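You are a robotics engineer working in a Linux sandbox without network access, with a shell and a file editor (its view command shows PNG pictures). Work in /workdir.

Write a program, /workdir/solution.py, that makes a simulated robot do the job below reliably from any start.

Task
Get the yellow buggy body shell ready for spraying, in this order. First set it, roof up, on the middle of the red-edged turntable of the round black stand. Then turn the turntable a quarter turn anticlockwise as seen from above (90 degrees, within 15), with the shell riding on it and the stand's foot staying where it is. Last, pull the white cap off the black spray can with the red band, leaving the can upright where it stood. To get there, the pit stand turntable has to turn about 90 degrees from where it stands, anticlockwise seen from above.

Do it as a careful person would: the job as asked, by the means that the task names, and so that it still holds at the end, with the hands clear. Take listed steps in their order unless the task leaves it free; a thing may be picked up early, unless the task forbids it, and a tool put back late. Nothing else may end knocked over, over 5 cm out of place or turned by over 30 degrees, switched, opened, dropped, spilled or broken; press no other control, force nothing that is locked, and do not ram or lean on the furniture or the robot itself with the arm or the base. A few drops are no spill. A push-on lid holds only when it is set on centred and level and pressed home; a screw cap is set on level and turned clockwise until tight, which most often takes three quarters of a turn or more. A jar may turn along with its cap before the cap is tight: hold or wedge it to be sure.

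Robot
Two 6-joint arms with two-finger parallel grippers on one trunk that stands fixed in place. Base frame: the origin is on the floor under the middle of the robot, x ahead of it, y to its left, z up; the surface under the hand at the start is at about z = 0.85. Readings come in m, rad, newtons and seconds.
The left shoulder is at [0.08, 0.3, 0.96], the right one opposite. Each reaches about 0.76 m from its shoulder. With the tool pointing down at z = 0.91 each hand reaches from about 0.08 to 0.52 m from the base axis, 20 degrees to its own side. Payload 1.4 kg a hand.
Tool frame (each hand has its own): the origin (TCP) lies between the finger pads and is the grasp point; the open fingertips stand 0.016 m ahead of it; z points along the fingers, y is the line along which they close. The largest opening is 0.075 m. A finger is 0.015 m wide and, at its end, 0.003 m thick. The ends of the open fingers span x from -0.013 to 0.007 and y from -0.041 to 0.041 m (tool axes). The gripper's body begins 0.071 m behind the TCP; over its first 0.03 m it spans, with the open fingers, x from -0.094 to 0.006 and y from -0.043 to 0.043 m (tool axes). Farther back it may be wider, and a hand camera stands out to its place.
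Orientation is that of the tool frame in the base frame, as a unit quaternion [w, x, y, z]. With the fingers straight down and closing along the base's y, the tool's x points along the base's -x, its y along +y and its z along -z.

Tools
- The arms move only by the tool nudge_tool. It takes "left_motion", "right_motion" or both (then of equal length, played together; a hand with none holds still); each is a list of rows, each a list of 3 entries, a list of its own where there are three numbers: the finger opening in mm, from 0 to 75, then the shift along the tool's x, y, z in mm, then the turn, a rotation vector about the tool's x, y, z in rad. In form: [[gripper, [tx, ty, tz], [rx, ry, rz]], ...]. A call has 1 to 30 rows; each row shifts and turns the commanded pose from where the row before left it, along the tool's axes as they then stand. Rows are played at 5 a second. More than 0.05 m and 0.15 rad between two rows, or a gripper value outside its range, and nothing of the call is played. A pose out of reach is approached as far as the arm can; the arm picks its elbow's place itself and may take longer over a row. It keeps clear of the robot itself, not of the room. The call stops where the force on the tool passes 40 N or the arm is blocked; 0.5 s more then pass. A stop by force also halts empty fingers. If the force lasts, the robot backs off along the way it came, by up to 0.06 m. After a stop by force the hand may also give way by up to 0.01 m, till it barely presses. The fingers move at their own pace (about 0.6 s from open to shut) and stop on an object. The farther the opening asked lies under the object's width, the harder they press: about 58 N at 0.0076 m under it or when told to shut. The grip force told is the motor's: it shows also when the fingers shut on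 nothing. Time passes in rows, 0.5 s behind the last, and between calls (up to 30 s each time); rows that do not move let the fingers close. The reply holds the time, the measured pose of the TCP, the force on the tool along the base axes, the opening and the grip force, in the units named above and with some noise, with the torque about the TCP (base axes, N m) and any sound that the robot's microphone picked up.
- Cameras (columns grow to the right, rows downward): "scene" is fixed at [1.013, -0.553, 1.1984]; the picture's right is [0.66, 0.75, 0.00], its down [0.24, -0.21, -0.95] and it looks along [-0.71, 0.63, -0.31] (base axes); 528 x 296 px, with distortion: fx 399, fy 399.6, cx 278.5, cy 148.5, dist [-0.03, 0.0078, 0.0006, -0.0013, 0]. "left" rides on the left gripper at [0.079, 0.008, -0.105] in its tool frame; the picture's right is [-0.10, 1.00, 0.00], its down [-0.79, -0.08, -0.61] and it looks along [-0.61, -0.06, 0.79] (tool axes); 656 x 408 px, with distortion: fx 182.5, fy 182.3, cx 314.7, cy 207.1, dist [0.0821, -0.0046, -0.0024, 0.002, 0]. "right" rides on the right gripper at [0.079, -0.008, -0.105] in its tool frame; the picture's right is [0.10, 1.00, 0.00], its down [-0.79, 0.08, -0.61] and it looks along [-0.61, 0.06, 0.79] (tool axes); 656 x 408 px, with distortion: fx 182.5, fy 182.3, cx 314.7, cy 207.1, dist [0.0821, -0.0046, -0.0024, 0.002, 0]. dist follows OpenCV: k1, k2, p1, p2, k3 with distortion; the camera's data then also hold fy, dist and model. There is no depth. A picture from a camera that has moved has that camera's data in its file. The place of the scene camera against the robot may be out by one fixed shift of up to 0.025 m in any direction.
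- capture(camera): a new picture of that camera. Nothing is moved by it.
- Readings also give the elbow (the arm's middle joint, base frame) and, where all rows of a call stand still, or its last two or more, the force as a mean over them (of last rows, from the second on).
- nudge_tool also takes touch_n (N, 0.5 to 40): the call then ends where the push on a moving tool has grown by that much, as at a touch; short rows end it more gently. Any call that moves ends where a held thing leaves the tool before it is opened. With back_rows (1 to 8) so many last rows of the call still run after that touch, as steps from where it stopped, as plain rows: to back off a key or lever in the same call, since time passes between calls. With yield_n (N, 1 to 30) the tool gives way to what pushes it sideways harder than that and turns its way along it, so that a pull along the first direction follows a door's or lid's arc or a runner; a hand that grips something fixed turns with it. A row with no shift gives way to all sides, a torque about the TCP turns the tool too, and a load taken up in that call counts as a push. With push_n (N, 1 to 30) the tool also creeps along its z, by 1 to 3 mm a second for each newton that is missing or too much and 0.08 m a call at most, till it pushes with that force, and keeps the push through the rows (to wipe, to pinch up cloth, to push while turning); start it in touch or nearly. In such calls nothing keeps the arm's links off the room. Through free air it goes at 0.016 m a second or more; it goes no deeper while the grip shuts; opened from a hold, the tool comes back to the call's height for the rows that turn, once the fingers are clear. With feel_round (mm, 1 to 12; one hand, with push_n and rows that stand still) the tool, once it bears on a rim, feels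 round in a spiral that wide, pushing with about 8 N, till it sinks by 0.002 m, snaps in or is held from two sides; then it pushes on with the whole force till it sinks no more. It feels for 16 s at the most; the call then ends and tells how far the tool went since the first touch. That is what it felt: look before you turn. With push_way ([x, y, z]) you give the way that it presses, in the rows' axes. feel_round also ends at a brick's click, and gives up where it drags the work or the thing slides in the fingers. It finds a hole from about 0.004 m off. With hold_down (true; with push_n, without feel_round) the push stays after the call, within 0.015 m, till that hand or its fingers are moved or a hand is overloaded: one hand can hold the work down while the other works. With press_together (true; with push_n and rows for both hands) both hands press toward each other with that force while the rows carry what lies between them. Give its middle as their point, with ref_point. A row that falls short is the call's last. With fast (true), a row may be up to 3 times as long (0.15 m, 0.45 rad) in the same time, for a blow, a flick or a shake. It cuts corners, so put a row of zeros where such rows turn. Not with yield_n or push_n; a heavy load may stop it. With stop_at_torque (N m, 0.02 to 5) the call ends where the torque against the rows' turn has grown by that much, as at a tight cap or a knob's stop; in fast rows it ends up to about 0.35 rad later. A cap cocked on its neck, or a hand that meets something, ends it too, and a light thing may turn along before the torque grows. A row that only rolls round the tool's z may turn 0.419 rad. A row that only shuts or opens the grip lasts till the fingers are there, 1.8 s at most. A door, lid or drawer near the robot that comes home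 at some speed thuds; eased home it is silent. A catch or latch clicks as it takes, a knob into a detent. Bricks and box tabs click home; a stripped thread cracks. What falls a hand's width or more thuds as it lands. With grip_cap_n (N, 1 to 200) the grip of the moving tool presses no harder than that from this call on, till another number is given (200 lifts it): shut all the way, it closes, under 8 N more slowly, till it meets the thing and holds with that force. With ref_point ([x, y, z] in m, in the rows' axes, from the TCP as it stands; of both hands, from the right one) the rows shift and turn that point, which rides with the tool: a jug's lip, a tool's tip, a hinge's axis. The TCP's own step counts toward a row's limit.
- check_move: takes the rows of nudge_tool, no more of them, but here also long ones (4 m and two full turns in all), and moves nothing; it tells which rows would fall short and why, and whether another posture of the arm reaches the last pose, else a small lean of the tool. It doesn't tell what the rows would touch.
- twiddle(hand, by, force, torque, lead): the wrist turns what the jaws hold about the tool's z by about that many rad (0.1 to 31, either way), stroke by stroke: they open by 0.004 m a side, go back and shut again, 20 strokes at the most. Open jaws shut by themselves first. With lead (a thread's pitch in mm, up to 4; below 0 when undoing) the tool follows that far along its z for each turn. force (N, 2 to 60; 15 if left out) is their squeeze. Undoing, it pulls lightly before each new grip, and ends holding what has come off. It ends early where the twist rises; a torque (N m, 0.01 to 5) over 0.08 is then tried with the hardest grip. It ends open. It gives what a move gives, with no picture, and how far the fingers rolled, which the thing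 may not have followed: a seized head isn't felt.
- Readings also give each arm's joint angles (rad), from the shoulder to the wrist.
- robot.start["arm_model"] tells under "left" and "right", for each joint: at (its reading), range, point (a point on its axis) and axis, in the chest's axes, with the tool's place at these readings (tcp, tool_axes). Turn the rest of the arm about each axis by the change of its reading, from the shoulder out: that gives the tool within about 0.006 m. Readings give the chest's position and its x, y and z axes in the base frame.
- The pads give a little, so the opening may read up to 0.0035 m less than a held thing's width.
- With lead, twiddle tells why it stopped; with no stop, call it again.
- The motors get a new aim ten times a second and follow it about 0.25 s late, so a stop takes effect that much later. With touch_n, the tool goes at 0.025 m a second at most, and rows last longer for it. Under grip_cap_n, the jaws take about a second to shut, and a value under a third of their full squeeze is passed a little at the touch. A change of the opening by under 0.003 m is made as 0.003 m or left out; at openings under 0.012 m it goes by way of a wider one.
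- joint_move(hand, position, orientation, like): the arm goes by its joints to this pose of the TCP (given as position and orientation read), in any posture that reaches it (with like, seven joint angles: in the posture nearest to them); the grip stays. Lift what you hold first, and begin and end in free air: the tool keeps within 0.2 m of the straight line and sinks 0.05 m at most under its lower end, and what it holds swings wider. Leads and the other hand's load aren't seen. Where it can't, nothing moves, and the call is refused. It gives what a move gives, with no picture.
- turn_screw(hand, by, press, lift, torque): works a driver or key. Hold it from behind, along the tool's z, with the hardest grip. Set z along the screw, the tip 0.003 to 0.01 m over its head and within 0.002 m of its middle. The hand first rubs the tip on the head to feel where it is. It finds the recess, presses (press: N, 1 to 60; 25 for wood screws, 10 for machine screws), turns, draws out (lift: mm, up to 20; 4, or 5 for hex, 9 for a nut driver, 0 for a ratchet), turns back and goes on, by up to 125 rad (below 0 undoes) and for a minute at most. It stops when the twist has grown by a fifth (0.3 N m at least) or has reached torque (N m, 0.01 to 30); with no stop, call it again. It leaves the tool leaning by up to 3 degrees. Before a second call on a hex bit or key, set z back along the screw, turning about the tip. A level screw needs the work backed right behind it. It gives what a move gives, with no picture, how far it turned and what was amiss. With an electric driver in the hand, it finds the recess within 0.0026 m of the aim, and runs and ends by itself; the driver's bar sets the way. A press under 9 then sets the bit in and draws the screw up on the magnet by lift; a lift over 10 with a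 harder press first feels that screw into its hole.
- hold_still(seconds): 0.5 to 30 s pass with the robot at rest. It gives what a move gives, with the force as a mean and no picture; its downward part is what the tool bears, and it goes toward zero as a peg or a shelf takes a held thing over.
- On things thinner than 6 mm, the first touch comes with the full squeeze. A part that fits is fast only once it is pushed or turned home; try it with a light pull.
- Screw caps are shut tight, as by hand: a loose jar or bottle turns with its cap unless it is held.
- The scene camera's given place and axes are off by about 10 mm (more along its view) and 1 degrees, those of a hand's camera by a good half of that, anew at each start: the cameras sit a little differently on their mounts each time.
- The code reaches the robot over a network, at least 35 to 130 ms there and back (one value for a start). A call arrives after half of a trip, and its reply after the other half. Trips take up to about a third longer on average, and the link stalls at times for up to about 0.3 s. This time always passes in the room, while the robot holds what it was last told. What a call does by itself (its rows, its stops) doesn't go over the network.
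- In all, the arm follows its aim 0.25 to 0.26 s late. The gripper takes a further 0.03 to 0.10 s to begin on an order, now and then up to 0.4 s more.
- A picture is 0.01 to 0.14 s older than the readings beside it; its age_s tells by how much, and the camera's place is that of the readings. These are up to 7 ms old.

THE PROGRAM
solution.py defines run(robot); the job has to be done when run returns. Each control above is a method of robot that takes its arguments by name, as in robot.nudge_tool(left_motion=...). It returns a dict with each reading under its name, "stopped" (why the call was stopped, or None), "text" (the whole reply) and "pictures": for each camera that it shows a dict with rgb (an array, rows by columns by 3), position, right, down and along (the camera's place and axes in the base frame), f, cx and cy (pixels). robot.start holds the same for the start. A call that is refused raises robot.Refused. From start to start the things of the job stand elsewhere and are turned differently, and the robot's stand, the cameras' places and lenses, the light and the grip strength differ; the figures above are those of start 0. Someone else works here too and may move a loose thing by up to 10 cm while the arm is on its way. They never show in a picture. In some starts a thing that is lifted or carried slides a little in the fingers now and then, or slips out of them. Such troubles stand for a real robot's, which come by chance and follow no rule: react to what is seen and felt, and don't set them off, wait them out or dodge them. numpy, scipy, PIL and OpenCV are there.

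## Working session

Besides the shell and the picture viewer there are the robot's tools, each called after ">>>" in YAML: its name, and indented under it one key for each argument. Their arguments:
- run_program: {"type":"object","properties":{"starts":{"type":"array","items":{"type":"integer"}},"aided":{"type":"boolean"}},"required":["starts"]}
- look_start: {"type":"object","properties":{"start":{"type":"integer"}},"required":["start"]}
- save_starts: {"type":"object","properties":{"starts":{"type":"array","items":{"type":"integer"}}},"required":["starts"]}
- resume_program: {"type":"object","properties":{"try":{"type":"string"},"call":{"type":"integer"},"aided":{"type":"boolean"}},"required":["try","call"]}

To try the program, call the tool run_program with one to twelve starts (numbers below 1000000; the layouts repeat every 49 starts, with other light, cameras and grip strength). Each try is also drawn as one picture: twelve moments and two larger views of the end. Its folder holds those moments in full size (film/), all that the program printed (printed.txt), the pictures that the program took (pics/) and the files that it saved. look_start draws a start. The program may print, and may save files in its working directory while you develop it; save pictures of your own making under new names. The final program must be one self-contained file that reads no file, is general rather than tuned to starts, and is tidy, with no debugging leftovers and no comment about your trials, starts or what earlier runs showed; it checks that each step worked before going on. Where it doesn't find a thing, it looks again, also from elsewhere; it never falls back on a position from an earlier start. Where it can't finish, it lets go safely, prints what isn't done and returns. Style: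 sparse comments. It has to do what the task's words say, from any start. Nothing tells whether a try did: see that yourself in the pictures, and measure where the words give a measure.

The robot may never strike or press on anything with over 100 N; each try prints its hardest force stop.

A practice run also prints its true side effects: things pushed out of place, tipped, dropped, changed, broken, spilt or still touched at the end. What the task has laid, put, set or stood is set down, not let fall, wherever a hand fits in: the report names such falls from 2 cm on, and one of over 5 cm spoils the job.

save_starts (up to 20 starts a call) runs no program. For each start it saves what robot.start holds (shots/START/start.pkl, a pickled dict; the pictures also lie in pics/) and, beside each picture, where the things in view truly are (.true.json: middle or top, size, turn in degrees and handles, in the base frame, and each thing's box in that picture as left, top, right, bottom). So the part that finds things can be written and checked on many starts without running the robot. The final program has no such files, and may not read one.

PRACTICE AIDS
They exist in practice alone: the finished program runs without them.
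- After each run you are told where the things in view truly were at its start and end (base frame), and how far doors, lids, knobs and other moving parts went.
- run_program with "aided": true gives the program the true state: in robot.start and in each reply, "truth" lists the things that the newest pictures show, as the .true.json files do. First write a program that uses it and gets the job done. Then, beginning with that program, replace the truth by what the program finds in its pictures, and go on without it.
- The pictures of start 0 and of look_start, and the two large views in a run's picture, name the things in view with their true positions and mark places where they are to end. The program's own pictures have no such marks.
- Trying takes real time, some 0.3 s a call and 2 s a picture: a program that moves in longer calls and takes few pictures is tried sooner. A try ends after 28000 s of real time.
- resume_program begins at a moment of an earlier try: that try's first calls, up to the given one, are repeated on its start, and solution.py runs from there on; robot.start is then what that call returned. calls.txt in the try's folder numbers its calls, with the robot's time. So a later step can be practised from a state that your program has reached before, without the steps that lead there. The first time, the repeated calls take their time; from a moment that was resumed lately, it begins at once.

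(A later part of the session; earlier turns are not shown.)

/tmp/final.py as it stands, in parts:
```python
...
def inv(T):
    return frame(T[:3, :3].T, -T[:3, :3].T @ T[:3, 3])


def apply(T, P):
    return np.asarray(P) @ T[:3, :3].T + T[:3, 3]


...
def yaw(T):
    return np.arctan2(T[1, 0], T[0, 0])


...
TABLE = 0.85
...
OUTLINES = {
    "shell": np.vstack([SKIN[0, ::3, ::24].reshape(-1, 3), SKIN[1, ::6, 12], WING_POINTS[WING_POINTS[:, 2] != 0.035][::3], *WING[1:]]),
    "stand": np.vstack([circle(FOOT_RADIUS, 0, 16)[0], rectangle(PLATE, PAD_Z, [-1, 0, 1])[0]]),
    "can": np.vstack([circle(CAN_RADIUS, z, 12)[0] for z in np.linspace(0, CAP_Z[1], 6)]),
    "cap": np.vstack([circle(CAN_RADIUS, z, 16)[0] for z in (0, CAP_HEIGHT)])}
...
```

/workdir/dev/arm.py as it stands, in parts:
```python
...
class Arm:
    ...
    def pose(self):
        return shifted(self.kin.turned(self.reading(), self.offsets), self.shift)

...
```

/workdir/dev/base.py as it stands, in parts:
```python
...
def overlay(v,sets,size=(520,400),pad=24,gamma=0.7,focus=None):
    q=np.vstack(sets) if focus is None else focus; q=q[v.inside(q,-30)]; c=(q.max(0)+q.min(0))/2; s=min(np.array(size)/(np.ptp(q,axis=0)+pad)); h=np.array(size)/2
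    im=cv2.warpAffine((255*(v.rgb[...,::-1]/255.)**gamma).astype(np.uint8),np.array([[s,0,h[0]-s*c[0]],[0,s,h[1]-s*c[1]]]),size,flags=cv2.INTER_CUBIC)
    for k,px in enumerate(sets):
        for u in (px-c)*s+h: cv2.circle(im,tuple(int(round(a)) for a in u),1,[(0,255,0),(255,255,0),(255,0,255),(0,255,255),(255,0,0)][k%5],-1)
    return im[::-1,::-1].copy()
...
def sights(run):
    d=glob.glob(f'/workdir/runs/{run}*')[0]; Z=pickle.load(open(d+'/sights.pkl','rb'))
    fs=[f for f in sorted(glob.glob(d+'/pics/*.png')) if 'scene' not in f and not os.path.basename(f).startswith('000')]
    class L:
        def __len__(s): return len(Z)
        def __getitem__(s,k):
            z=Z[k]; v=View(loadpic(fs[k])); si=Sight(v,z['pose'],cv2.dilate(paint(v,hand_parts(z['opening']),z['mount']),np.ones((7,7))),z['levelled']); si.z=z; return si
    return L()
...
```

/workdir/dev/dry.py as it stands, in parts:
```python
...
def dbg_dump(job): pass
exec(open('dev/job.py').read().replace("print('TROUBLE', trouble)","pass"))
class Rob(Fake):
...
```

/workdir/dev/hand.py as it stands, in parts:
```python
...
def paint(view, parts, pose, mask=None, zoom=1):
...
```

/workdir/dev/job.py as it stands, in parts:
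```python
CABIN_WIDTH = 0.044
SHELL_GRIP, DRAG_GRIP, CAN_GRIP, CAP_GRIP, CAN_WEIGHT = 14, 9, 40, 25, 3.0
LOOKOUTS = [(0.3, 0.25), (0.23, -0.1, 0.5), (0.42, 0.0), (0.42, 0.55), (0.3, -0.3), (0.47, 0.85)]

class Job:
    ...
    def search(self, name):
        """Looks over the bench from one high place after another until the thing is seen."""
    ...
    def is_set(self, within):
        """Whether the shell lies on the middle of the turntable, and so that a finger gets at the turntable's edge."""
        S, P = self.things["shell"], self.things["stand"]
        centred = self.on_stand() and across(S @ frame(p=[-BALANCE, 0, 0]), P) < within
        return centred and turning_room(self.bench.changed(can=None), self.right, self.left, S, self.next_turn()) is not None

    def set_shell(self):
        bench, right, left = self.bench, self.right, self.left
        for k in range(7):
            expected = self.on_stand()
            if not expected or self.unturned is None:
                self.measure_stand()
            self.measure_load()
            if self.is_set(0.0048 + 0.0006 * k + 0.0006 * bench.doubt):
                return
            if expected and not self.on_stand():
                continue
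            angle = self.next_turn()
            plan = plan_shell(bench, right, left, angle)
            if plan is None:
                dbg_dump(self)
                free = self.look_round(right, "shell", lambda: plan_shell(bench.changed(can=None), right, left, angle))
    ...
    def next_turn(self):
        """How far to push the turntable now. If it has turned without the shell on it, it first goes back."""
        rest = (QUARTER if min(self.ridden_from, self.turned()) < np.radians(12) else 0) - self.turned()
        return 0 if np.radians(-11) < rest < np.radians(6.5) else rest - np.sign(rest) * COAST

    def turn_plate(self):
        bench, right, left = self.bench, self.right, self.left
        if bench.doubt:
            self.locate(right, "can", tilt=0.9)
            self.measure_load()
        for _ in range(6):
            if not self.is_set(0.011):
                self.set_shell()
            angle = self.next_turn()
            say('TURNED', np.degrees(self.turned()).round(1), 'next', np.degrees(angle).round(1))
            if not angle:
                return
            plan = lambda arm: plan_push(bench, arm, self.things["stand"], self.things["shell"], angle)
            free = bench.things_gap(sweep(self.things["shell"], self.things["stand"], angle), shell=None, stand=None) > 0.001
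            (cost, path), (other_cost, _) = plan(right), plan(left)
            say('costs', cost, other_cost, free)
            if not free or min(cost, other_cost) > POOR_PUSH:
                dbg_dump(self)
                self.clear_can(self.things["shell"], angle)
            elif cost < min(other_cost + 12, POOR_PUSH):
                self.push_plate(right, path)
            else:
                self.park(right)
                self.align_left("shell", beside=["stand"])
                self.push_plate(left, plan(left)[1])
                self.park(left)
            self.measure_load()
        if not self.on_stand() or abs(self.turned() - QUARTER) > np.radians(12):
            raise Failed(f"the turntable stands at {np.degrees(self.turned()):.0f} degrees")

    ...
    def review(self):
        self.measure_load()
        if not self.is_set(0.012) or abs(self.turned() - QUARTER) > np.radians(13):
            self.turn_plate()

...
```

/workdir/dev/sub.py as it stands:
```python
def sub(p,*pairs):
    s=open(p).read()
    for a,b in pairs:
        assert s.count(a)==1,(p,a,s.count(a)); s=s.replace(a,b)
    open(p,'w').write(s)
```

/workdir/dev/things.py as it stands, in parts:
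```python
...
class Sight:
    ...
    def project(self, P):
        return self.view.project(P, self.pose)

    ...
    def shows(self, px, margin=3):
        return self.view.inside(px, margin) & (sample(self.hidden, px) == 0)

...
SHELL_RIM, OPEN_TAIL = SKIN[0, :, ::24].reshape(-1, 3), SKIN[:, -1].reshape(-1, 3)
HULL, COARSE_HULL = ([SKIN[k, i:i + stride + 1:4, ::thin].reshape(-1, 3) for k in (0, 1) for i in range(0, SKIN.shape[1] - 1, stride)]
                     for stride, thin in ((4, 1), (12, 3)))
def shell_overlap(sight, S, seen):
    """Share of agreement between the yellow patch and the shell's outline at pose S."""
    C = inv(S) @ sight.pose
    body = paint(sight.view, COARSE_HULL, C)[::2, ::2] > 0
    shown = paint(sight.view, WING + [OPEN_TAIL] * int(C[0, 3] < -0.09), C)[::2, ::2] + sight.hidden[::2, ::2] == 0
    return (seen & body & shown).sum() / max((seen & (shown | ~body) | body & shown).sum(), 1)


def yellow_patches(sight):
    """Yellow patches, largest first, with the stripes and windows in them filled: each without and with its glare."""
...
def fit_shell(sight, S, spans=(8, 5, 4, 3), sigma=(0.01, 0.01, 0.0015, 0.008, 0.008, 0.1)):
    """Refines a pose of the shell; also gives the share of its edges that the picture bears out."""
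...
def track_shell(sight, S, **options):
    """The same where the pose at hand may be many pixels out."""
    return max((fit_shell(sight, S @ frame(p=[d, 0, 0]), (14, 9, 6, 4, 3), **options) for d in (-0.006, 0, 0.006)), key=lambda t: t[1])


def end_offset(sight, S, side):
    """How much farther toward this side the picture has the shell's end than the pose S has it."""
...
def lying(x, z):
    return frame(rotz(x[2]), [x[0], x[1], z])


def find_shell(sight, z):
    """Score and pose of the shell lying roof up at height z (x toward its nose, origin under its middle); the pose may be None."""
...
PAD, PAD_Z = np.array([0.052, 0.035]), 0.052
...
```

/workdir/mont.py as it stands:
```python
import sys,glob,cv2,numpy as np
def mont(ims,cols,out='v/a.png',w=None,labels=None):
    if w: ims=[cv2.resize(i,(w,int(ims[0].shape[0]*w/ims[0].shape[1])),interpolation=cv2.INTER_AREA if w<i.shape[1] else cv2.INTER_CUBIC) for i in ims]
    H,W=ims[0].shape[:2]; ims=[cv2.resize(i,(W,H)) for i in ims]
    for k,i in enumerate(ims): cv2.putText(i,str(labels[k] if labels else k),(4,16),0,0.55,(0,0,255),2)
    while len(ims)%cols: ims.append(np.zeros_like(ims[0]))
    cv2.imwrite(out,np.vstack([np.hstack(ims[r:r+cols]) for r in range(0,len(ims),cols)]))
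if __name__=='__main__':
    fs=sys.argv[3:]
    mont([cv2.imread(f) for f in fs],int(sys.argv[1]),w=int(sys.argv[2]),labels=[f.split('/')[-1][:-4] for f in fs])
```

>>> run_program:
  starts: [3017,3001]
  aided: false

```text
start 3017: the program ran to its end; ended at 478 s after 242 calls; force stops 0; side effects: none; picture: runs/079_start3017/film.png
truly, at the start (base frame, m): buggy body shell middle [0.511, -0.24, 0.872], turned 21.0 degrees; pit stand top top [0.57, -0.05, 0.902], turned -90.0 degrees; pit stand turntable middle [0.57, -0.05, 0.897], turned to -0.0 degrees (shut 0.0, open 360.0); red spray paint can middle [0.435, 0.121, 0.939], turned -147.0 degrees; lid middle [0.435, 0.121, 1.023], turned -147.0 degrees; pit stand middle [0.57, -0.05, 0.871], turned -90.0 degrees; kitchen scale tare button middle [0.704, 0.185, 0.869], slid to -0.0 (shut 0.0, open 0.002); front suspension arm middle [0.738, -0.463, 0.875], turned to -0.1 degrees (shut -2.0, open 11.0); steering knuckle middle [0.74, -0.49, 0.877], turned to -0.0 degrees (shut -25.0, open 25.0); kitchen scale middle [0.79, 0.24, 0.859], turned -90.0 degrees; ribbed front wheel middle [0.74, -0.5, 0.877], turned 0.0 degrees; servo tester switch middle [0.772, -0.161, 0.868], slid to 0.0 (shut 0.0, open 0.008); pliers middle [0.688, 0.008, 0.858], turned -84.0 degrees; servo tester knob middle [0.789, -0.165, 0.872], turned to -0.0 degrees (shut -70.0, open 70.0); servo tester middle [0.79, -0.165, 0.86], turned -90.0 degrees
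truly, at the end (base frame, m): buggy body shell middle [0.567, -0.046, 0.924], turned -129.0 degrees; pit stand top top [0.57, -0.05, 0.902], turned 2.0 degrees; pit stand turntable middle [0.57, -0.05, 0.897], turned to 91.8 degrees (shut 0.0, open 360.0); red spray paint can middle [0.436, 0.121, 0.939], turned -147.0 degrees; lid middle [0.481, -0.176, 0.876], turned 161.0 degrees
truly, parts that move: pit stand turntable turns from 0 (shut) to 360 (open) degrees: -0 at the start, -3.2 to 91.8 on the way, 91.8 at the end; kitchen scale tare button slides from 0 (shut) to 2 (open) mm: -0 at the start, -0 to -0 on the way, -0 at the end; front suspension arm turns from -2 (shut) to 11 (open) degrees: -0.1 at the start, -0.1 to -0.1 on the way, -0.1 at the end; steering knuckle turns from -25 (shut) to 25 (open) degrees: -0 at the start, -0 to -0 on the way, -0 at the end; servo tester switch slides from 0 (shut) to 8 (open) mm: 0 at the start, 0 to 0 on the way, 0 at the end; servo tester knob turns from -70 (shut) to 70 (open) degrees: -0 at the start, -0 to -0 on the way, -0 at the end; front suspension arm turns from -2 (shut) to 11 (open) degrees: -0.1 at the start, -0.1 to -0.1 on the way, -0.1 at the end; front suspension arm turns from -2 (shut) to 11 (open) degrees: -0.1 at the start, -0.1 to -0.1 on the way, -0.1 at the end
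Trying again: a move was stopped: stopped in row 6 (right hand): the held thing left the tool; the commanded pose is now the measured one
Trying again: a move was stopped: stopped in row 6 (right hand): the held thing left the tool; the commanded pose is now the measured one
Trying again: the shell could not be set on the middle of the turntable

start 3001: the program ran to its end; ended at 518 s after 263 calls; force stops 0; side effects: none; picture: runs/079_start3001/film.png
truly, at the start (base frame, m): buggy body shell middle [0.495, -0.169, 0.872], turned -100.0 degrees; pit stand top top [0.57, 0.0, 0.902], turned -90.0 degrees; pit stand turntable middle [0.57, 0.0, 0.897], turned to -0.0 degrees (shut 0.0, open 360.0); red spray paint can middle [0.615, 0.275, 0.939], turned -63.0 degrees; lid middle [0.615, 0.275, 1.023], turned -63.0 degrees; kitchen scale tare button middle [0.704, 0.235, 0.869], slid to -0.0 (shut 0.0, open 0.002); ribbed front wheel middle [0.738, -0.302, 0.877], turned -3.0 degrees; pit stand middle [0.57, 0.0, 0.871], turned -90.0 degrees; front suspension arm middle [0.738, -0.413, 0.875], turned to -0.1 degrees (shut -2.0, open 11.0); pliers middle [0.688, 0.058, 0.858], turned -84.0 degrees; steering bellcrank middle [0.764, -0.364, 0.872], turned to -0.0 degrees (shut -25.0, open 25.0); ribbed front wheel middle [0.74, -0.45, 0.877], turned 0.0 degrees; tie rod middle [0.755, -0.418, 0.877], slid to -0.0 (shut -0.007, open 0.007); steering bellcrank middle [0.765, -0.384, 0.872], turned to -0.0 degrees (shut -25.0, open 25.0); kitchen scale middle [0.79, 0.29, 0.859], turned -90.0 degrees; servo horn middle [0.789, -0.385, 0.873], turned to -0.0 degrees (shut -30.0, open 30.0)
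truly, at the end (base frame, m): buggy body shell middle [0.578, -0.01, 0.924], turned 46.0 degrees; pit stand top top [0.57, 0.0, 0.902], turned -4.0 degrees; pit stand turntable middle [0.57, 0.0, 0.897], turned to 86.4 degrees (shut 0.0, open 360.0); red spray paint can middle [0.612, 0.265, 0.939], turned -64.0 degrees; lid middle [0.479, -0.117, 0.876], turned -103.0 degrees
truly, parts that move: pit stand turntable turns from 0 (shut) to 360 (open) degrees: -0 at the start, -0.2 to 86.4 on the way, 86.4 at the end; kitchen scale tare button slides from 0 (shut) to 2 (open) mm: -0 at the start, -0 to -0 on the way, -0 at the end; front suspension arm turns from -2 (shut) to 11 (open) degrees: -0.1 at the start, -0.1 to -0.1 on the way, -0.1 at the end; steering bellcrank turns from -25 (shut) to 25 (open) degrees: -0 at the start, -0 to -0 on the way, -0 at the end; tie rod slides from -7 (shut) to 7 (open) mm: -0 at the start, -0 to -0 on the way, -0 at the end; steering bellcrank turns from -25 (shut) to 25 (open) degrees: -0 at the start, -0 to -0 on the way, -0 at the end; servo horn turns from -30 (shut) to 30 (open) degrees: -0 at the start, -0 to -0 on the way, -0 at the end; servo tester switch slides from 0 (shut) to 8 (open) mm: 0 at the start, 0 to 0 on the way, 0 at the end
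Trying again: a move was stopped: stopped in row 6 (right hand): the held thing left the tool; the commanded pose is now the measured one
Trying again: a move was stopped: stopped in row 9 (right hand): the held thing left the tool; the commanded pose is now the measured one
Trying again: a move was stopped: stopped in row 5 (right hand): the held thing left the tool; the commanded pose is now the measured one
```

```bash
cd /workdir; cp final_v2.py solution.py; for s in 3017 3001; do echo "######## $s"; sed 's/ dq .*//; s/miss \[.*\]$//' runs/079_start$s/log.txt | grep -v '^  *back\|push err\|spot can\|fused\|^track\|^cap up\|^can \|SEND\|^took\|^press\|^pull' | cut -c1-130 | sed '/the cap is not off/,/the shell is not seen in place/{/=====/!d}' ; done
```

```text
######## 3017
===== the bench is not surveyed 0.0
#0 look left lev True area 0.038 True 
#1 look right lev True area 0.044 True 
  spot stand [ 0.5653 -0.0488  0.8501] -179.2 
  spot shell [ 0.5098 -0.2376  0.85  ] -69.5 
===== the shell is not set on the turntable 17.1
#2 look right lev True area 0.040 True 
  spot stand [ 0.5703 -0.0477  0.8498] 179.9 
#3 look right lev True area 0.073 True 
  spot shell [ 0.5134 -0.2393  0.85  ] -69.4 
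plan [49. 50.] None
#4 look left lev True area 0.037 True 
  spot stand [ 0.5699 -0.052   0.8499] 179.8 
#5 look right lev True area 0.043 True 
follow share 0.64 shift [-3.1 -2.2  1.3] 1.0
  spot shell [ 0.5103 -0.2372  0.85  ] -68.4 
pinched dz -4.0 right t 47.9 p [ 0.5049 -0.227   0.8885] lead [-0.6  1.  -3.7] F [-4.6 -3.3 -0.2] op 0.0448 
skimmed 15.3 right t 53.2 p [ 0.5121 -0.233   0.9038] lead [ 3.2  2.8 -2.1] F [-5.3  0.9  0.1] op 0.0446 
TROUBLE a move was stopped: stopped in row 6 (right hand): the held thing left the tool; the commanded pose is now the measured on
DUMP 1
#6 look right lev True area 0.059 True 
  spot shell [ 0.5221 -0.228   0.85  ] 74.2 
#7 look right lev True area 0.055 True 
  spot stand [ 0.5721 -0.0512  0.8499] -179.7 
#8 look right lev True area 0.079 True 
  spot shell [ 0.5213 -0.2279  0.85  ] 73.8 
plan [43. 50.] None
#9 look left lev True area 0.039 True 
  spot stand [ 0.5708 -0.0475  0.8499] -179.4 
#10 look right lev True area 0.046 True 
follow share 0.81 shift [-0.   1.5  0.2] -0.3
  spot shell [ 0.5198 -0.2275  0.85  ] 73.4 
pinched dz 1.8 right t 111.8 p [ 0.517  -0.239   0.8943] lead [ 1.6 -0.6  4.3] F [ 2.  -0.5 -0.1] op 0.041 
skimmed 13.5 right t 113.2 p [ 0.5185 -0.2366  0.9079] lead [2.3 0.4 7.7] F [ 0.4 -0.2 -1.7] op 0.041 
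TROUBLE a move was stopped: stopped in row 6 (right hand): the held thing left the tool; the commanded pose is now the measured on
DUMP 2
#11 look right lev True area 0.059 True 
  leaning 1.82 0
  spot shell [ 0.5437 -0.1584  0.8753] 63.2 
#12 look right lev True area 0.077 True 
  leaning 1.8 0
  spot shell [ 0.5459 -0.161   0.8718] 64.0 
#13 look right lev True area 0.051 True 
counts [[15, 26], [6, 10]] dyaw 0.0 match 0.74 868
  spot stand [ 0.5716 -0.0525  0.85  ] -179.7 
#14 look right lev True area 0.073 True 
  leaning 1.81 0
  spot shell [ 0.5429 -0.1596  0.8748] 64.2 
plan [43. 50.] None
#15 look left lev True area 0.032 True 
counts [[25, 36], [18, 20]] dyaw 0.0 match 0.96 356
  spot stand [ 0.5743 -0.0486  0.85  ] -179.7 
#16 look right lev True area 0.013 True 
follow share 0.63 shift [0.7 0.5 1.2] -1.0
  spot shell [ 0.5426 -0.1591  0.8762] 63.1 
pinched dz -4.8 right t 190.8 p [ 0.5307 -0.1805  0.9076] lead [-1.2  0.4 -3.4] F [-1.1 -0.3  0.5] op 0.0458 
#17 look right lev True area 0.030 True 
#18 look left lev True area 0.035 True 
  watch op 0.0448 share 0.78 [[18, 22], [17, 20]] stand [-0.5  0.5] miss [ 0.6 -3.3 -1.4] [ 1.2  0.9 -0.1] 
  
#19 look left lev True area 0.035 True 
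  watch op 0.0448 share 0.81 [[24, 29], [15, 20]] stand [-0.5  0.6] miss [ 5.9 -2.7 -2. ] [ 1.5  0.8 -0.4] 
  
above [1.  0.1 9. ]
down2 [1.9 2.4 4.7]
#20 look right lev True area 0.061 True 
  spot shell [ 0.583  -0.0376  0.902 ] 50.2 
counts [[5, 13], [15, 18]] dyaw -1.7 match 0.87 453
  spot stand [ 0.5709 -0.0479  0.85  ] 179.4 
OFFSET [-15.6   2.7]
plan [53. 49.] None
#21 look left lev False area 0.020 False 
  spot shell [ 0.5778 -0.0322  0.902 ] 50.3 
#22 look left lev False area 0.020 False 
  leaning 1.23 1.2
  spot shell [ 0.791  -0.1326  0.85  ] 75.3 
#23 look left lev True area 0.018 True 
  leaning 1.37 1.4
  spot shell [ 0.5721 -0.0436  0.902 ] 45.4 
#24 look left lev True area 0.017 True 
  leaning 1.41 1.49
  spot shell [ 0.5722 -0.0449  0.902 ] 46.0 
#25 look right lev True area 0.038 True 
follow share 0.57 shift [-2.6 -1.5 -0.3] -0.2
  spot shell [ 0.5825 -0.0405  0.902 ] 50.0 
pinched dz -4.9 right t 279.3 p [ 0.5746 -0.0492  0.9396] lead [-0.1 -1.6 -5. ] F [-4.6 -2.2  0.3] op 0.0446 
#26 look right lev True area 0.030 True 
#27 look left lev True area 0.017 True 
  watch op 0.0446 share 0.54 [[16, 35], [20, 20]] stand [2.4 2.6] miss [ 0.  -1.  -0.5] [-0.   0.9 -0.4] 
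  
above [ 0.9 -0.5  8.1]
down2 [-0.6  0.7  3.2]
#28 look right lev True area 0.059 True 
  spot shell [ 0.576  -0.0457  0.902 ] 48.9 
counts [[4, 8], [16, 18]] dyaw -0.0 match 0.84 312
  spot stand [ 0.5706 -0.0482  0.85  ] 179.4 
OFFSET [-5.5  2.4]
===== the turntable is not turned 300.1
TURNED -0.5 next 86.5
costs 4.968538034332409 5.121308820413832 True
push right [52. -4. -4. -4. -4. -4. 11. 26. 26. 26.]
#29 look right lev True area 0.041 True 
  hover True [[6, 13], [16, 17]] [0.2 0.9]
#30 look right lev True area 0.030 True 
  spot shell [ 0.5866 -0.0542  0.902 ] 145.7 
counts [[4, 18], [15, 19]] dyaw -5.2 match 0.83 611
  spot stand [ 0.5713 -0.0484  0.85  ] -86.4 
OFFSET [15.9  3.8]
#31 look right lev True area 0.039 True 
  leaning 1.33 1.52
  spot shell [ 0.5709 -0.047   0.902 ] 140.8 
counts [[8, 14], [17, 19]] dyaw 2.3 match 0.94 332
  spot stand [ 0.5724 -0.0502  0.85  ] -90.1 
OFFSET [-3.2  1.5]
DUMP 3
#32 look right lev True area 0.027 True 
#33 look right lev True area 0.024 True 
#34 look right lev True area 0.019 True 
TROUBLE the shell could not be set on the middle of the turntable
DUMP 4
#35 look right lev True area 0.019 True 
#36 look right lev True area 0.048 True 
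  spot shell [ 0.5727 -0.0475  0.902 ] 141.0 
counts [[6, 12], [15, 18]] dyaw 2.9 match 0.84 280
  spot stand [ 0.5738 -0.0512  0.85  ] -88.5 
OFFSET [-3.1  2.1]
TURNED 91.7 next 0.0
===== the cap is not off the can 376.3
===== the can is not seen upright at its place 454.6
===== the shell is not seen in place at the end 463.5
#44 look right lev True area 0.030 True 
  spot shell [ 0.57   -0.0462  0.902 ] 140.9 
counts [[8, 17], [13, 14]] dyaw -0.0 match 0.91 446
  spot stand [ 0.5723 -0.0497  0.85  ] -88.5 
OFFSET [-4.   1.3]
######## 3001
===== the bench is not surveyed 0.0
#0 look left lev True area 0.060 True 
#1 look right lev True area 0.056 True 
  spot stand [ 0.5653 -0.0006  0.8499] -0.8 
  leaning 1.2 0
  spot shell MISS
#2 look right lev True area 0.055 True 
  leaning 1.2 0
  spot shell MISS
#3 look left lev True area 0.059 True 
  leaning 1.2 0
  spot shell MISS
#4 look right lev True area 0.041 True 
  leaning 1.2 0
  spot shell MISS
#5 look left lev True area 0.032 True 
  leaning 1.2 1.49
  spot shell [ 0.4986 -0.172   0.85  ] 169.8 
===== the shell is not set on the turntable 59.5
#6 look right lev True area 0.077 True 
  spot stand [0.5691 0.0044 0.8496] 0.1 
#7 look right lev True area 0.055 True 
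  spot shell [ 0.4958 -0.1672  0.85  ] 170.7 
plan [  53. -130.] None
#8 look left lev True area 0.038 True 
  spot stand [0.5707 0.0045 0.8508] -0.7 
#9 look right lev True area 0.020 True 
follow share 0.74 shift [ 0.8 -2.3 -0. ] -0.5
  spot shell [ 0.4953 -0.1648  0.85  ] 170.2 
pinched dz -3.8 right t 89.2 p [ 0.5063 -0.1673  0.8887] lead [ 0.8 -0.9 -2.6] F [-2.1 -0.3  0.4] op 0.0434 
skimmed 15.1 right t 92.9 p [ 0.5009 -0.1513  0.9037] lead [ 2.6 -0.4 -0.6] F [-8.3  0.1 -1.8] op 0.0434 
TROUBLE a move was stopped: stopped in row 6 (right hand): the held thing left the tool; the commanded pose is now the measured on
DUMP 1
#10 look right lev True area 0.085 True 
  spot shell [ 0.4953 -0.1564  0.85  ] -114.0 
#11 look right lev True area 0.076 True 
  spot stand [0.5681 0.0051 0.8496] 0.4 
#12 look right lev True area 0.087 True 
  spot shell [ 0.4959 -0.1574  0.85  ] -114.3 
plan [  60. -130.] None
#13 look left lev True area 0.038 True 
  spot stand [0.5693 0.     0.8498] 0.5 
#14 look right lev False area 0.010 True 
follow share 0.66 shift [ 0.3 -0.5 -0.4] -3.8
  spot shell [ 0.4953 -0.1575  0.85  ] -118.2 
pinched dz -4.4 right t 143.6 p [ 0.4996 -0.1456  0.8881] lead [-0.1  0.9 -2.8] F [ 4.  -1.   0.9] op 0.0429 
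skimmed 16.7 right t 144.9 p [ 0.5009 -0.1473  0.9048] lead [-0.8  0.1 -2.5] F [-2.3  1.   0.2] op 0.0429 
TROUBLE a move was stopped: stopped in row 9 (right hand): the held thing left the tool; the commanded pose is now the measured on
DUMP 2
#15 look right lev True area 0.087 True 
  leaning 1.85 1.39
  spot shell [ 0.5503 -0.0342  0.89  ] -129.7 
#16 look right lev True area 0.074 True 
counts [[5, 9], [8, 9]] dyaw 0.6 match 0.93 252
  spot stand [0.5678 0.0037 0.85  ] 0.7 
#17 look right lev True area 0.086 True 
  leaning 1.74 0
  spot shell [ 0.5502 -0.0353  0.8912] -129.7 
plan [  56. -129.] None
#18 look left lev True area 0.037 True 
counts [[17, 29], [17, 19]] dyaw -1.7 match 0.97 420
  spot stand [0.5696 0.0063 0.85  ] -0.2 
#19 look right lev False area 0.000 False 
follow share 0.49 shift [ 0.6  0.2 -0.2] -0.2
  spot shell [ 0.55   -0.0357  0.8908] -129.9 
pinched dz 0.8 right t 211.4 p [ 0.5505 -0.0416  0.9349] lead [ 0.4 -1.1 -5.5] F [-0.7 -1.   1.9] op 0.0416 
TROUBLE a move was stopped: stopped in row 5 (right hand): the held thing left the tool; the commanded pose is now the measured on
DUMP 3
#20 look right lev True area 0.070 True 
  leaning 1.84 1.23
  spot shell [ 0.5387 -0.0262  0.8897] -122.7 
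#21 look right lev True area 0.058 True 
  spot stand MISS
#22 look right lev True area 0.082 True 
counts [[3, 5], [11, 12]] dyaw 1.1 match 0.33 72
  spot stand [0.5669 0.0043 0.85  ] 0.7 
#23 look right lev True area 0.075 True 
  leaning 1.74 1.31
  spot shell [ 0.5402 -0.0283  0.89  ] -123.6 
plan [  56. -129.] None
#24 look left lev True area 0.041 True 
counts [[16, 23], [15, 19]] dyaw 0.6 match 0.95 296
  spot stand [0.5659 0.0024 0.85  ] 1.0 
#25 look right lev False area 0.000 False 
follow share 0.53 shift [-1.4  0.8 -0.1] 0.0
  spot shell [ 0.5416 -0.0277  0.8904] -123.6 
pinched dz -0.8 right t 285.5 p [ 0.5381 -0.0313  0.9333] lead [ 2.4 -1.1 -2.2] F [-0.6 -0.4  2. ] op 0.0426 
#26 look right lev True area 0.024 True 
#27 look left lev True area 0.046 True 
  watch op 0.0426 share 0.84 [[15, 29], [17, 19]] stand [0.  0.9] miss [2.1 7.3 0.4] [-1.1 -0.1 -0.3] 
  
above [0.7 0.3 6.5]
down2 [-0.5 -0.2  1.8]
#28 look right lev True area 0.070 True 
  spot shell [ 0.5602 -0.0041  0.902 ] -129.8 
counts [[4, 6], [11, 11]] dyaw 0.6 match 0.84 110
  spot stand [0.5684 0.0033 0.85  ] 1.0 
OFFSET [-11.    1.6]
===== the turntable is not turned 304.8
TURNED 0.8 next 85.2
costs 12.086063461390752 12.359015999217641 True
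push right [ 52. -14. -14. -14. -14.   1.  16.  31.  46.  46.]
#29 look right lev True area 0.043 True 
  hover True [[12, 20], [15, 18]] [-1.5  2.8]
#30 look right lev True area 0.055 True 
  spot shell [ 0.5785 -0.0057  0.902 ] -44.1 
counts [[4, 11], [15, 18]] dyaw 0.0 match 0.96 320
  spot stand [0.5696 0.0039 0.85  ] 86.7 
OFFSET [-13.    0.7]
TURNED 86.6 next 0.0
===== the cap is not off the can 337.7
===== the can is not seen upright at its place 490.2
===== the shell is not seen in place at the end 500.3
#41 look right lev True area 0.027 True 
  spot shell [ 0.5756 -0.0048  0.902 ] -42.7 
counts [[11, 19], [13, 18]] dyaw -1.7 match 0.87 439
  spot stand [0.5661 0.0031 0.85  ] 87.2 
OFFSET [-12.3  -0.7]
```

```bash
cd /workdir; sed -n 60,90p dev/base.py; cat dev/sv.py | head -30; cat > dev/w1.py <<'EOF'
exec(open('/workdir/dev/base.py').read())
ims=[]
for run,k,bad,good in (('079_start3017',30,(0.5866,-0.0542,145.7),(0.5709,-0.047,140.8)),('076_start2103',12,(0.6305,-0.0681,140.5),(0.6199,-0.0605,137.5)),('079_start3017',22,(0.5721,-0.0436,45.4),(0.5778,-0.0322,50.3))):
    s=sights(run)[k]
    s=s[0] if isinstance(s,tuple) else s
    P=[s.project(apply(lying([x,y,np.radians(a)],TABLE+PAD_Z),OUTLINES['shell'])) for x,y,a in (bad,good)]
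    ims.append(overlay(s.view,P,size=(440,300)))
    v=copy(s.view); v.rgb=np.dstack([s.yellow*255]*3).astype(np.uint8)
    ims.append(overlay(v,P,size=(440,300)))
cv2.imwrite('v/a.png',np.vstack([np.hstack(ims[0::2]),np.hstack(ims[1::2])]))
EOF
OMP_NUM_THREADS=1 python3 dev/w1.py
```

```text
        def __len__(s): return len(Z)
        def __getitem__(s,k):
            z=Z[k]; v=View(loadpic(fs[k])); si=Sight(v,z['pose'],cv2.dilate(paint(v,hand_parts(z['opening']),z['mount']),np.ones((7,7))),z['levelled']); si.z=z; return si
    return L()
def whole(si,sets=(),gamma=0.75):
    im=(255*(si.view.rgb[...,::-1]/255.)**gamma).astype(np.uint8).copy()
    for k,px in enumerate(sets):
        for u in px: cv2.circle(im,tuple(int(round(a)) for a in u),1,[(0,255,0),(255,255,0),(255,0,255),(0,255,255),(255,0,0)][k%5],-1)
    return im[::-1,::-1].copy()
def true_pose(si,name):
    t=si.z['truth']
    if name=='shell': t=t['buggy body shell']; return lying([*t['centre'][:2],np.radians(t['yaw']-90)],t['centre'][2]-.022)
    if name=='can': t=t['red spray paint can']; return lying([*t['centre'][:2],0],t['centre'][2]-.089)
    t=t['pit stand turntable']; return lying([*t['centre'][:2],np.radians(t['now'])],TABLE)
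def replay(run,i,upto=None):
    B,L,R=world(i); B.bare[:]=False; B.left_end=.3; Z=sights(run)
    for k in range(upto or len(Z)):
        si=Z[k]; B.note(si,keep=si.z['side']=='right')
    return B,L,R
def barepic(B,extra=()):
    im=np.dstack([B.bare*120]*3).astype(np.uint8)
    for n,T in B.things.items(): im[...,2][B.footprint(n,0)]=255
    for P in extra:
        for p in P: cv2.circle(im,(int((p[1]-MAT_Y[0])/CELL),int((p[0]-MAT_X[0])/CELL)),1,(0,255,0),-1)
    return im[::-1,::-1].copy()
def restore(run,tag):
    d=glob.glob(f'/workdir/runs/{run}*')[0]; z=pickle.load(open(f'{d}/dump_{tag}.pkl','rb')); B,L,R=world(int(d.split('start')[1])%49)
    B.__dict__.update(z['bench']); L.latest.update(z['latest'])
    for A in (L,R): A.__dict__.update(z[A.side])
    return B,L,R,z
def load_item(o):
exec(open('dev/base.py').read())
run,name=sys.argv[1:3]; Z=sights(run); ks=[int(a) for a in sys.argv[3:]]; ims=[]
for k in ks:
    si=Z[k]
    try: sets=[si.project(apply(true_pose(si,n),OUTLINES[n])) for n in name.split(',') if n!='-']
    except KeyError: sets=[]
    ims.append(whole(si,sets))
mont(ims,2 if len(ks)<7 else 3,labels=ks,w=780 if len(ks)<7 else 560)
```

View /workdir/v/a.png

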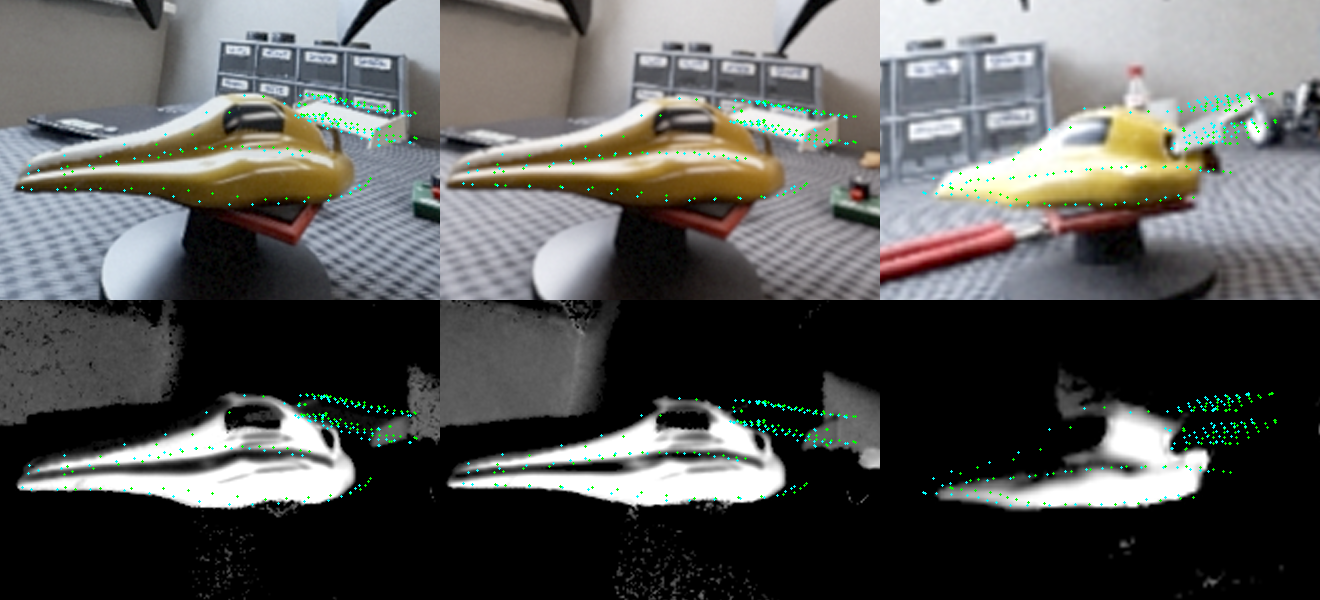

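```bash
cd /workdir; cat > dev/w2.py <<'EOF'
exec(open('/workdir/dev/base.py').read())
for run,k,bad,good in (('079_start3017',30,(0.5866,-0.0542,145.7),(0.5709,-0.047,140.8)),('076_start2103',12,(0.6305,-0.0681,140.5),(0.6199,-0.0605,137.5)),('079_start3017',23,(0.5721,-0.0436,45.4),(0.5778,-0.0322,50.3))):
    s=sights(run)[k]
    print(run,k,'eye',s.pose[:3,3])
    sc,S=find_shell(s,TABLE+PAD_Z); print('  find',round(sc,2),S[:3,3],np.degrees(yaw(S)).round(1),'share',round(fit_shell(s,S,(3,))[1],2))
    for x,y,a in (bad,good):
        S=lying([x,y,np.radians(a)],TABLE+PAD_Z)
        F,sh=track_shell(s,S); G,sh2=fit_shell(s,S)
        ov=[round(shell_overlap(s,F,p[::2,::2]),2) for p in yellow_patches(s)]
        print('  track',F[:3,3],np.degrees(yaw(F)).round(1),round(sh,2),'fit',G[:3,3],round(sh2,2),'ov',max(ov), 'end',[round(1000*end_offset(s,F,d*F[:3,0]),1) for d in (1,-1)])
    for p in yellow_patches(s): print('   patch',p.sum(),end='')
    print()
EOF
OMP_NUM_THREADS=1 python3 dev/w2.py; sed -n 90,120p dev/base.py; ls dev | tr '\n' ' ' | cut -c1-2500
```

```text
079_start3017 30 eye [ 0.3663 -0.1571  0.9665]
  find 1.46 [ 0.5866 -0.0542  0.9007] 145.7 share 0.59
  track [ 0.5877 -0.0553  0.9006] 145.1 0.58 fit [ 0.5892 -0.0542  0.9006] 0.59 ov 0.82 end [np.float64(0.0), np.float64(-17.1)]
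  track [ 0.5696 -0.0445  0.9024] 140.7 0.59 fit [ 0.57   -0.0444  0.9023] 0.63 ov 0.84 end [np.float64(-0.6), np.float64(-0.6)]
   patch 5216   patch 6097   patch 154   patch 5855   patch 138
076_start2103 12 eye [ 0.4037 -0.1596  0.959 ]
  find 1.38 [ 0.6305 -0.0681  0.9008] 140.5 share 0.54
  track [ 0.6313 -0.0684  0.9007] 139.8 0.52 fit [ 0.6321 -0.0679  0.9007] 0.53 ov 0.78 end [np.float64(0.0), np.float64(-19.9)]
  track [ 0.6297 -0.0674  0.9006] 138.7 0.57 fit [ 0.6168 -0.0554  0.9017] 0.55 ov 0.79 end [np.float64(0.0), np.float64(-18.5)]
   patch 4461   patch 5402   patch 4883
079_start3017 23 eye [0.2237 0.186  1.0143]
  find 1.4 [ 0.5721 -0.0436  0.9024] 45.4 share 0.66
  track [ 0.5725 -0.0431  0.9022] 46.6 0.65 fit [ 0.5733 -0.0429  0.902 ] 0.65 ov 0.72 end [np.float64(-28.8), np.float64(4.1)]
  track [ 0.5723 -0.0422  0.9022] 48.1 0.65 fit [ 0.5723 -0.042   0.9022] 0.62 ov 0.72 end [np.float64(-0.0), np.float64(4.2)]
   patch 5743   patch 1136   patch 7898   patch 1757   patch 136   patch 6230   patch 1576   patch 139
def load_item(o):
    run,k,f,z=o; v=View(loadpic(f)); si=Sight(v,z['pose'],cv2.dilate(paint(v,hand_parts(z['opening']),z['mount']),np.ones((7,7))),z['levelled']); si.z=z; return si
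arm.py arm0.py arm_c10.py arm_c15.py arm_c16.py arm_c6.py ba2.py ba3.pkl ba3.py bare042.pkl base.py bench.py bench_c10.py body.py body_c15.py cal.pkl cam.py canfits0.pkl canfits1.pkl canitems.pkl cantr0.pkl cantr1.pkl cov.npy dbg.py dry.py dry.sh e1.py e2.py e3.py e4.py e5.py e6.py e7.py e8.py e9.py edges.py fing.pkl fing_ba.py guard.pkl hand.py hand_c16.py holds.pkl job.py job1.py job2.py job_c10.py job_c11.py job_c12.py job_c13.py job_c14.py job_c15.py job_c16.py job_c6.py kin.py kin_c6.py leans.pkl leanset.pkl lg.sh mkset.py newcan.py plan.py plan1.py plan_c10.py plan_c12.py plan_c13.py plan_c14.py plan_c15.py plan_c16.py plan_c6.py probe10.py probe11.py probe12.py probe13.py probe14.py probe15.py probe16.py probe17.py probe18.py probe19.py probe9.py rows.pkl rs.pkl rt.py runviews.py set.pkl set_bare.pkl set_cov.pkl sh0.npy sh1.npy shell0.py shell_ba.py shelldata.py shellp.pkl shellviews.py stand_cache.pkl sub.py sv.pkl sv.py sv2.pkl sv3.pkl t1.py t10.py t100.py t101.py t102.py t11.py t110.py t111.py t112.py t113.py t12.py t120.py t121.py t13.py t130.py t131.py t132.py t133.py t134.py t135.py t2.py t20.py t21.py t22.py t23.py t24.py t3.py t30.py t31.py t32.py t33.py t34.py t35.py t36.py t37.py t38.py t39.py t4.py t40.py t41.py t42.py t43.py t44.py t45.py t46.py t47.py t48.py t49.py t5.py t50.py t51.py t52.py t53.py t54.py t6.py t60.py t61.py t62.py t63.py t64.py t65.py t66.py t67.py t68.py t69.py t7.py t70.py t71.py t8.py t80.py t81.py t82.py t83.py t84.py t85.py t86.py t87.py t88.py t89.py t9.py t90.py t91.py t92.py t93.py t94.py t95.py t96.py t97.py t98.py t99.py t_kin.py t_reach.py things.py things0.py things1.py things2.py things3.py things_c10.py things_c13.py things_c14.py things_c16.py things_c6.py truetool.pkl u1.py u2.py u3.py u4.py u5.py w1.py w2.py weave.py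 x1.py 
```

```bash
cd /workdir; python3 - <<'EOF'
import sys; sys.path.insert(0,'dev')
from sub import sub
sub('dev/job.py',("    def set_shell(self):\n","    def set_shell(self, within=WELL_SET):\n"),
("self.is_set(0.0048 + 0.0006 * k + 0.0006 * bench.doubt)","self.is_set(within + 0.0006 * (k + bench.doubt))"),
("""            if not self.is_set(0.011):
                self.set_shell()
""","""            if not self.is_set(STILL_SET):
                self.set_shell(WELL_SET if self.next_turn() else STILL_SET)
"""),
("self.is_set(0.012)","self.is_set(STILL_SET + 0.001)"),
("CABIN_WIDTH = 0.044\n","CABIN_WIDTH = 0.044\nWELL_SET, STILL_SET = 0.0048, 0.011  # how far the shell may lie from its place, when set down and later on\n"))
EOF
cat > dev/w3.py <<'EOF'
exec(open('/workdir/dev/base.py').read())
ims=[];im2=[]
S=lying([0.4958,-0.1672,np.radians(170.7)],TABLE)
Z=sights('079_start3001')
for k in (1,3,4,5):
    s=Z[k]
    P=[s.project(apply(S,OUTLINES['shell'][::3]))]
    ims.append(overlay(s.view,P,size=(330,300),pad=50))
    v=copy(s.view); v.rgb=np.dstack([s.yellow*255]*3).astype(np.uint8); v.rgb[s.hidden>0]=(90,0,0)
    im2.append(overlay(v,P,size=(330,300),pad=50))
    F,sh=track_shell(s,S)
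    print(k,find_shell(s,TABLE)[0],'track',F[:3,3],round(sh,2),[(int(p.sum()),round(shell_overlap(s,F,p[::2,::2]),2)) for p in yellow_patches(s)],'shown',s.shows(s.project(apply(F,SHELL_RIM))).mean())
cv2.imwrite('v/a.png',np.vstack([np.hstack(ims),np.hstack(im2)]))
EOF
OMP_NUM_THREADS=1 python3 dev/w3.py
```

```text
1 1.2 track [ 0.4935 -0.1678  0.8495] 0.68 [(9662, np.float64(0.3)), (669, np.float64(0.0)), (891, np.float64(0.0)), (16503, np.float64(0.21)), (796, np.float64(0.0)), (1332, np.float64(0.0)), (165, np.float64(0.0)), (10381, np.float64(0.31)), (1414, np.float64(0.0)), (762, np.float64(0.0))] shown 1.0
3 1.2 track [ 0.4946 -0.1712  0.8501] 0.76 [(7087, np.float64(0.01)), (680, np.float64(0.28)), (130, np.float64(0.0)), (13378, np.float64(0.06)), (1231, np.float64(0.48)), (138, np.float64(0.0)), (175, np.float64(0.0)), (13335, np.float64(0.17)), (125, np.float64(0.0)), (164, np.float64(0.0))] shown 1.0
4 1.2 track [ 0.5005 -0.165   0.8502] 0.57 [(13953, np.float64(0.11)), (264, np.float64(0.0)), (215, np.float64(0.0)), (203, np.float64(0.0)), (28641, np.float64(0.07)), (334, np.float64(0.0)), (260, np.float64(0.0)), (272, np.float64(0.0)), (19294, np.float64(0.1)), (245, np.float64(0.0)), (252, np.float64(0.0)), (353, np.float64(0.0))] shown 1.0
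5 1.3881328450930024 track [ 0.4982 -0.1715  0.8504] 0.81 [(4695, np.float64(0.02)), (1308, np.float64(0.31)), (1193, np.float64(0.0)), (442, np.float64(0.0)), (12305, np.float64(0.07)), (2436, np.float64(0.56)), (1686, np.float64(0.0)), (569, np.float64(0.0)), (15037, np.float64(0.26)), (553, np.float64(0.0))] shown 0.7959183673469388
```

View /workdir/v/a.png

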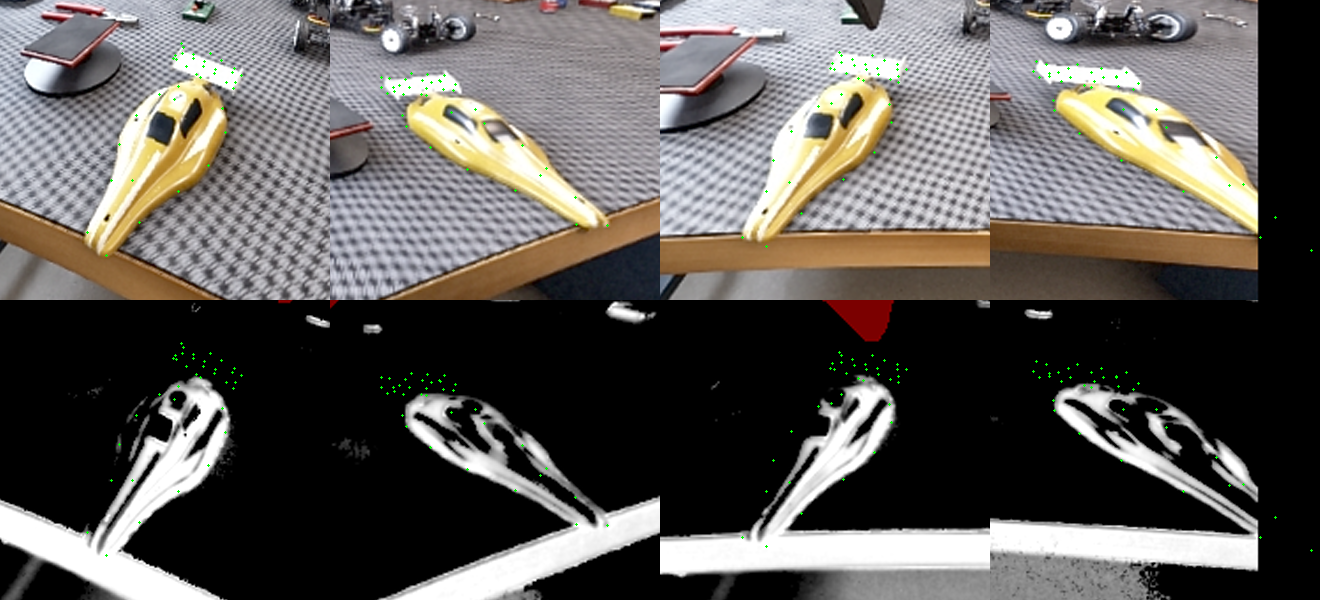

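```bash
cd /workdir; cat > dev/w4.py <<'EOF'
exec(open('/workdir/dev/base.py').read())
rows=[]
for d in sorted(glob.glob('runs/07[1269]_*')+glob.glob('runs/06[07]_*')):
    if not os.path.exists(d+'/sights.pkl'): continue
    log=open(d+'/log.txt').read()
    m=re.search(r'#(\d+) look right[^#]*?spot shell \[ *([-\d.]+) +([-\d.]+) +0.85 *\] ([-\d.]+)',log)
    if not m: continue
    s=sights(os.path.basename(d))[int(m[1])]
    S=lying([float(m[2]),float(m[3]),np.radians(float(m[4]))],TABLE)
    body=paint(s.view,HULL,inv(S)@s.pose)
    r,g,b=cv2.GaussianBlur(s.view.rgb.astype(np.float32),(0,0),0.5).transpose(2,0,1); hue=(g-b)/np.maximum(r-b,1)
    y=(s.yellow>0.75)&(s.hidden==0)
    sh=y&(cv2.erode(body,np.ones((3,3)))>0); out=(y&(cv2.dilate(body,np.ones((9,9)))==0)).astype(np.uint8)
    n,lab,st,_=cv2.connectedComponentsWithStats(cv2.morphologyEx(out,cv2.MORPH_OPEN,np.ones((3,3))))
    w=lab==1+st[1:,4].argmax() if n>1 else out>9
    rows.append((d[5:],*np.percentile(hue[sh],[5,50]),*(np.percentile(hue[w],[50,95]) if w.any() else (0,0)),w.sum()))
R=np.array([r[1:] for r in rows]); print(len(R))
for j,n in enumerate(['shell p5','shell p50','wood p50','wood p95','wood n']): print(n,np.percentile(R[:,j],[0,5,25,50,75,95,100]).round(2))
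print('gap',np.percentile(R[:,0]-R[:,3],[0,5,25,50]).round(2))
for r in sorted(rows,key=lambda r:-r[4])[:6]: print(r[0],np.round(r[1:],2))
EOF
OMP_NUM_THREADS=1 python3 dev/w4.py; grep -c "spot shell MISS" runs/0[67]*/log.txt | grep -v ':0'
```

```text
61
shell p5 [0.52 0.54 0.57 0.6  0.63 0.67 0.7 ]
shell p50 [0.59 0.62 0.65 0.68 0.72 0.78 0.8 ]
wood p50 [0.   0.45 0.47 0.49 0.5  0.52 0.54]
wood p95 [0.   0.47 0.5  0.51 0.53 0.56 0.57]
wood n [    0.  3771.  5041.  5574.  6498.  7364. 13190.]
gap [0.02 0.04 0.06 0.08]
067_start2025 [   0.63    0.69    0.53    0.57 5655.  ]
071_start2038 [   0.68    0.77    0.54    0.57 5580.  ]
071_start2034 [   0.65    0.8     0.52    0.56 5349.  ]
076_start2067 [   0.63    0.73    0.52    0.56 4222.  ]
067_start2026 [   0.67    0.75    0.52    0.56 5205.  ]
060_start2014 [   0.65    0.72    0.51    0.55 5635.  ]
runs/060_start2019/log.txt:2
runs/067_start2021/log.txt:4
runs/067_start2024/log.txt:2
runs/067_start2027/log.txt:1
runs/072_start2048/log.txt:2
runs/072_start2052/log.txt:2
runs/076_start2075/log.txt:1
runs/076_start2097/log.txt:2
runs/079_start3001/log.txt:4
```

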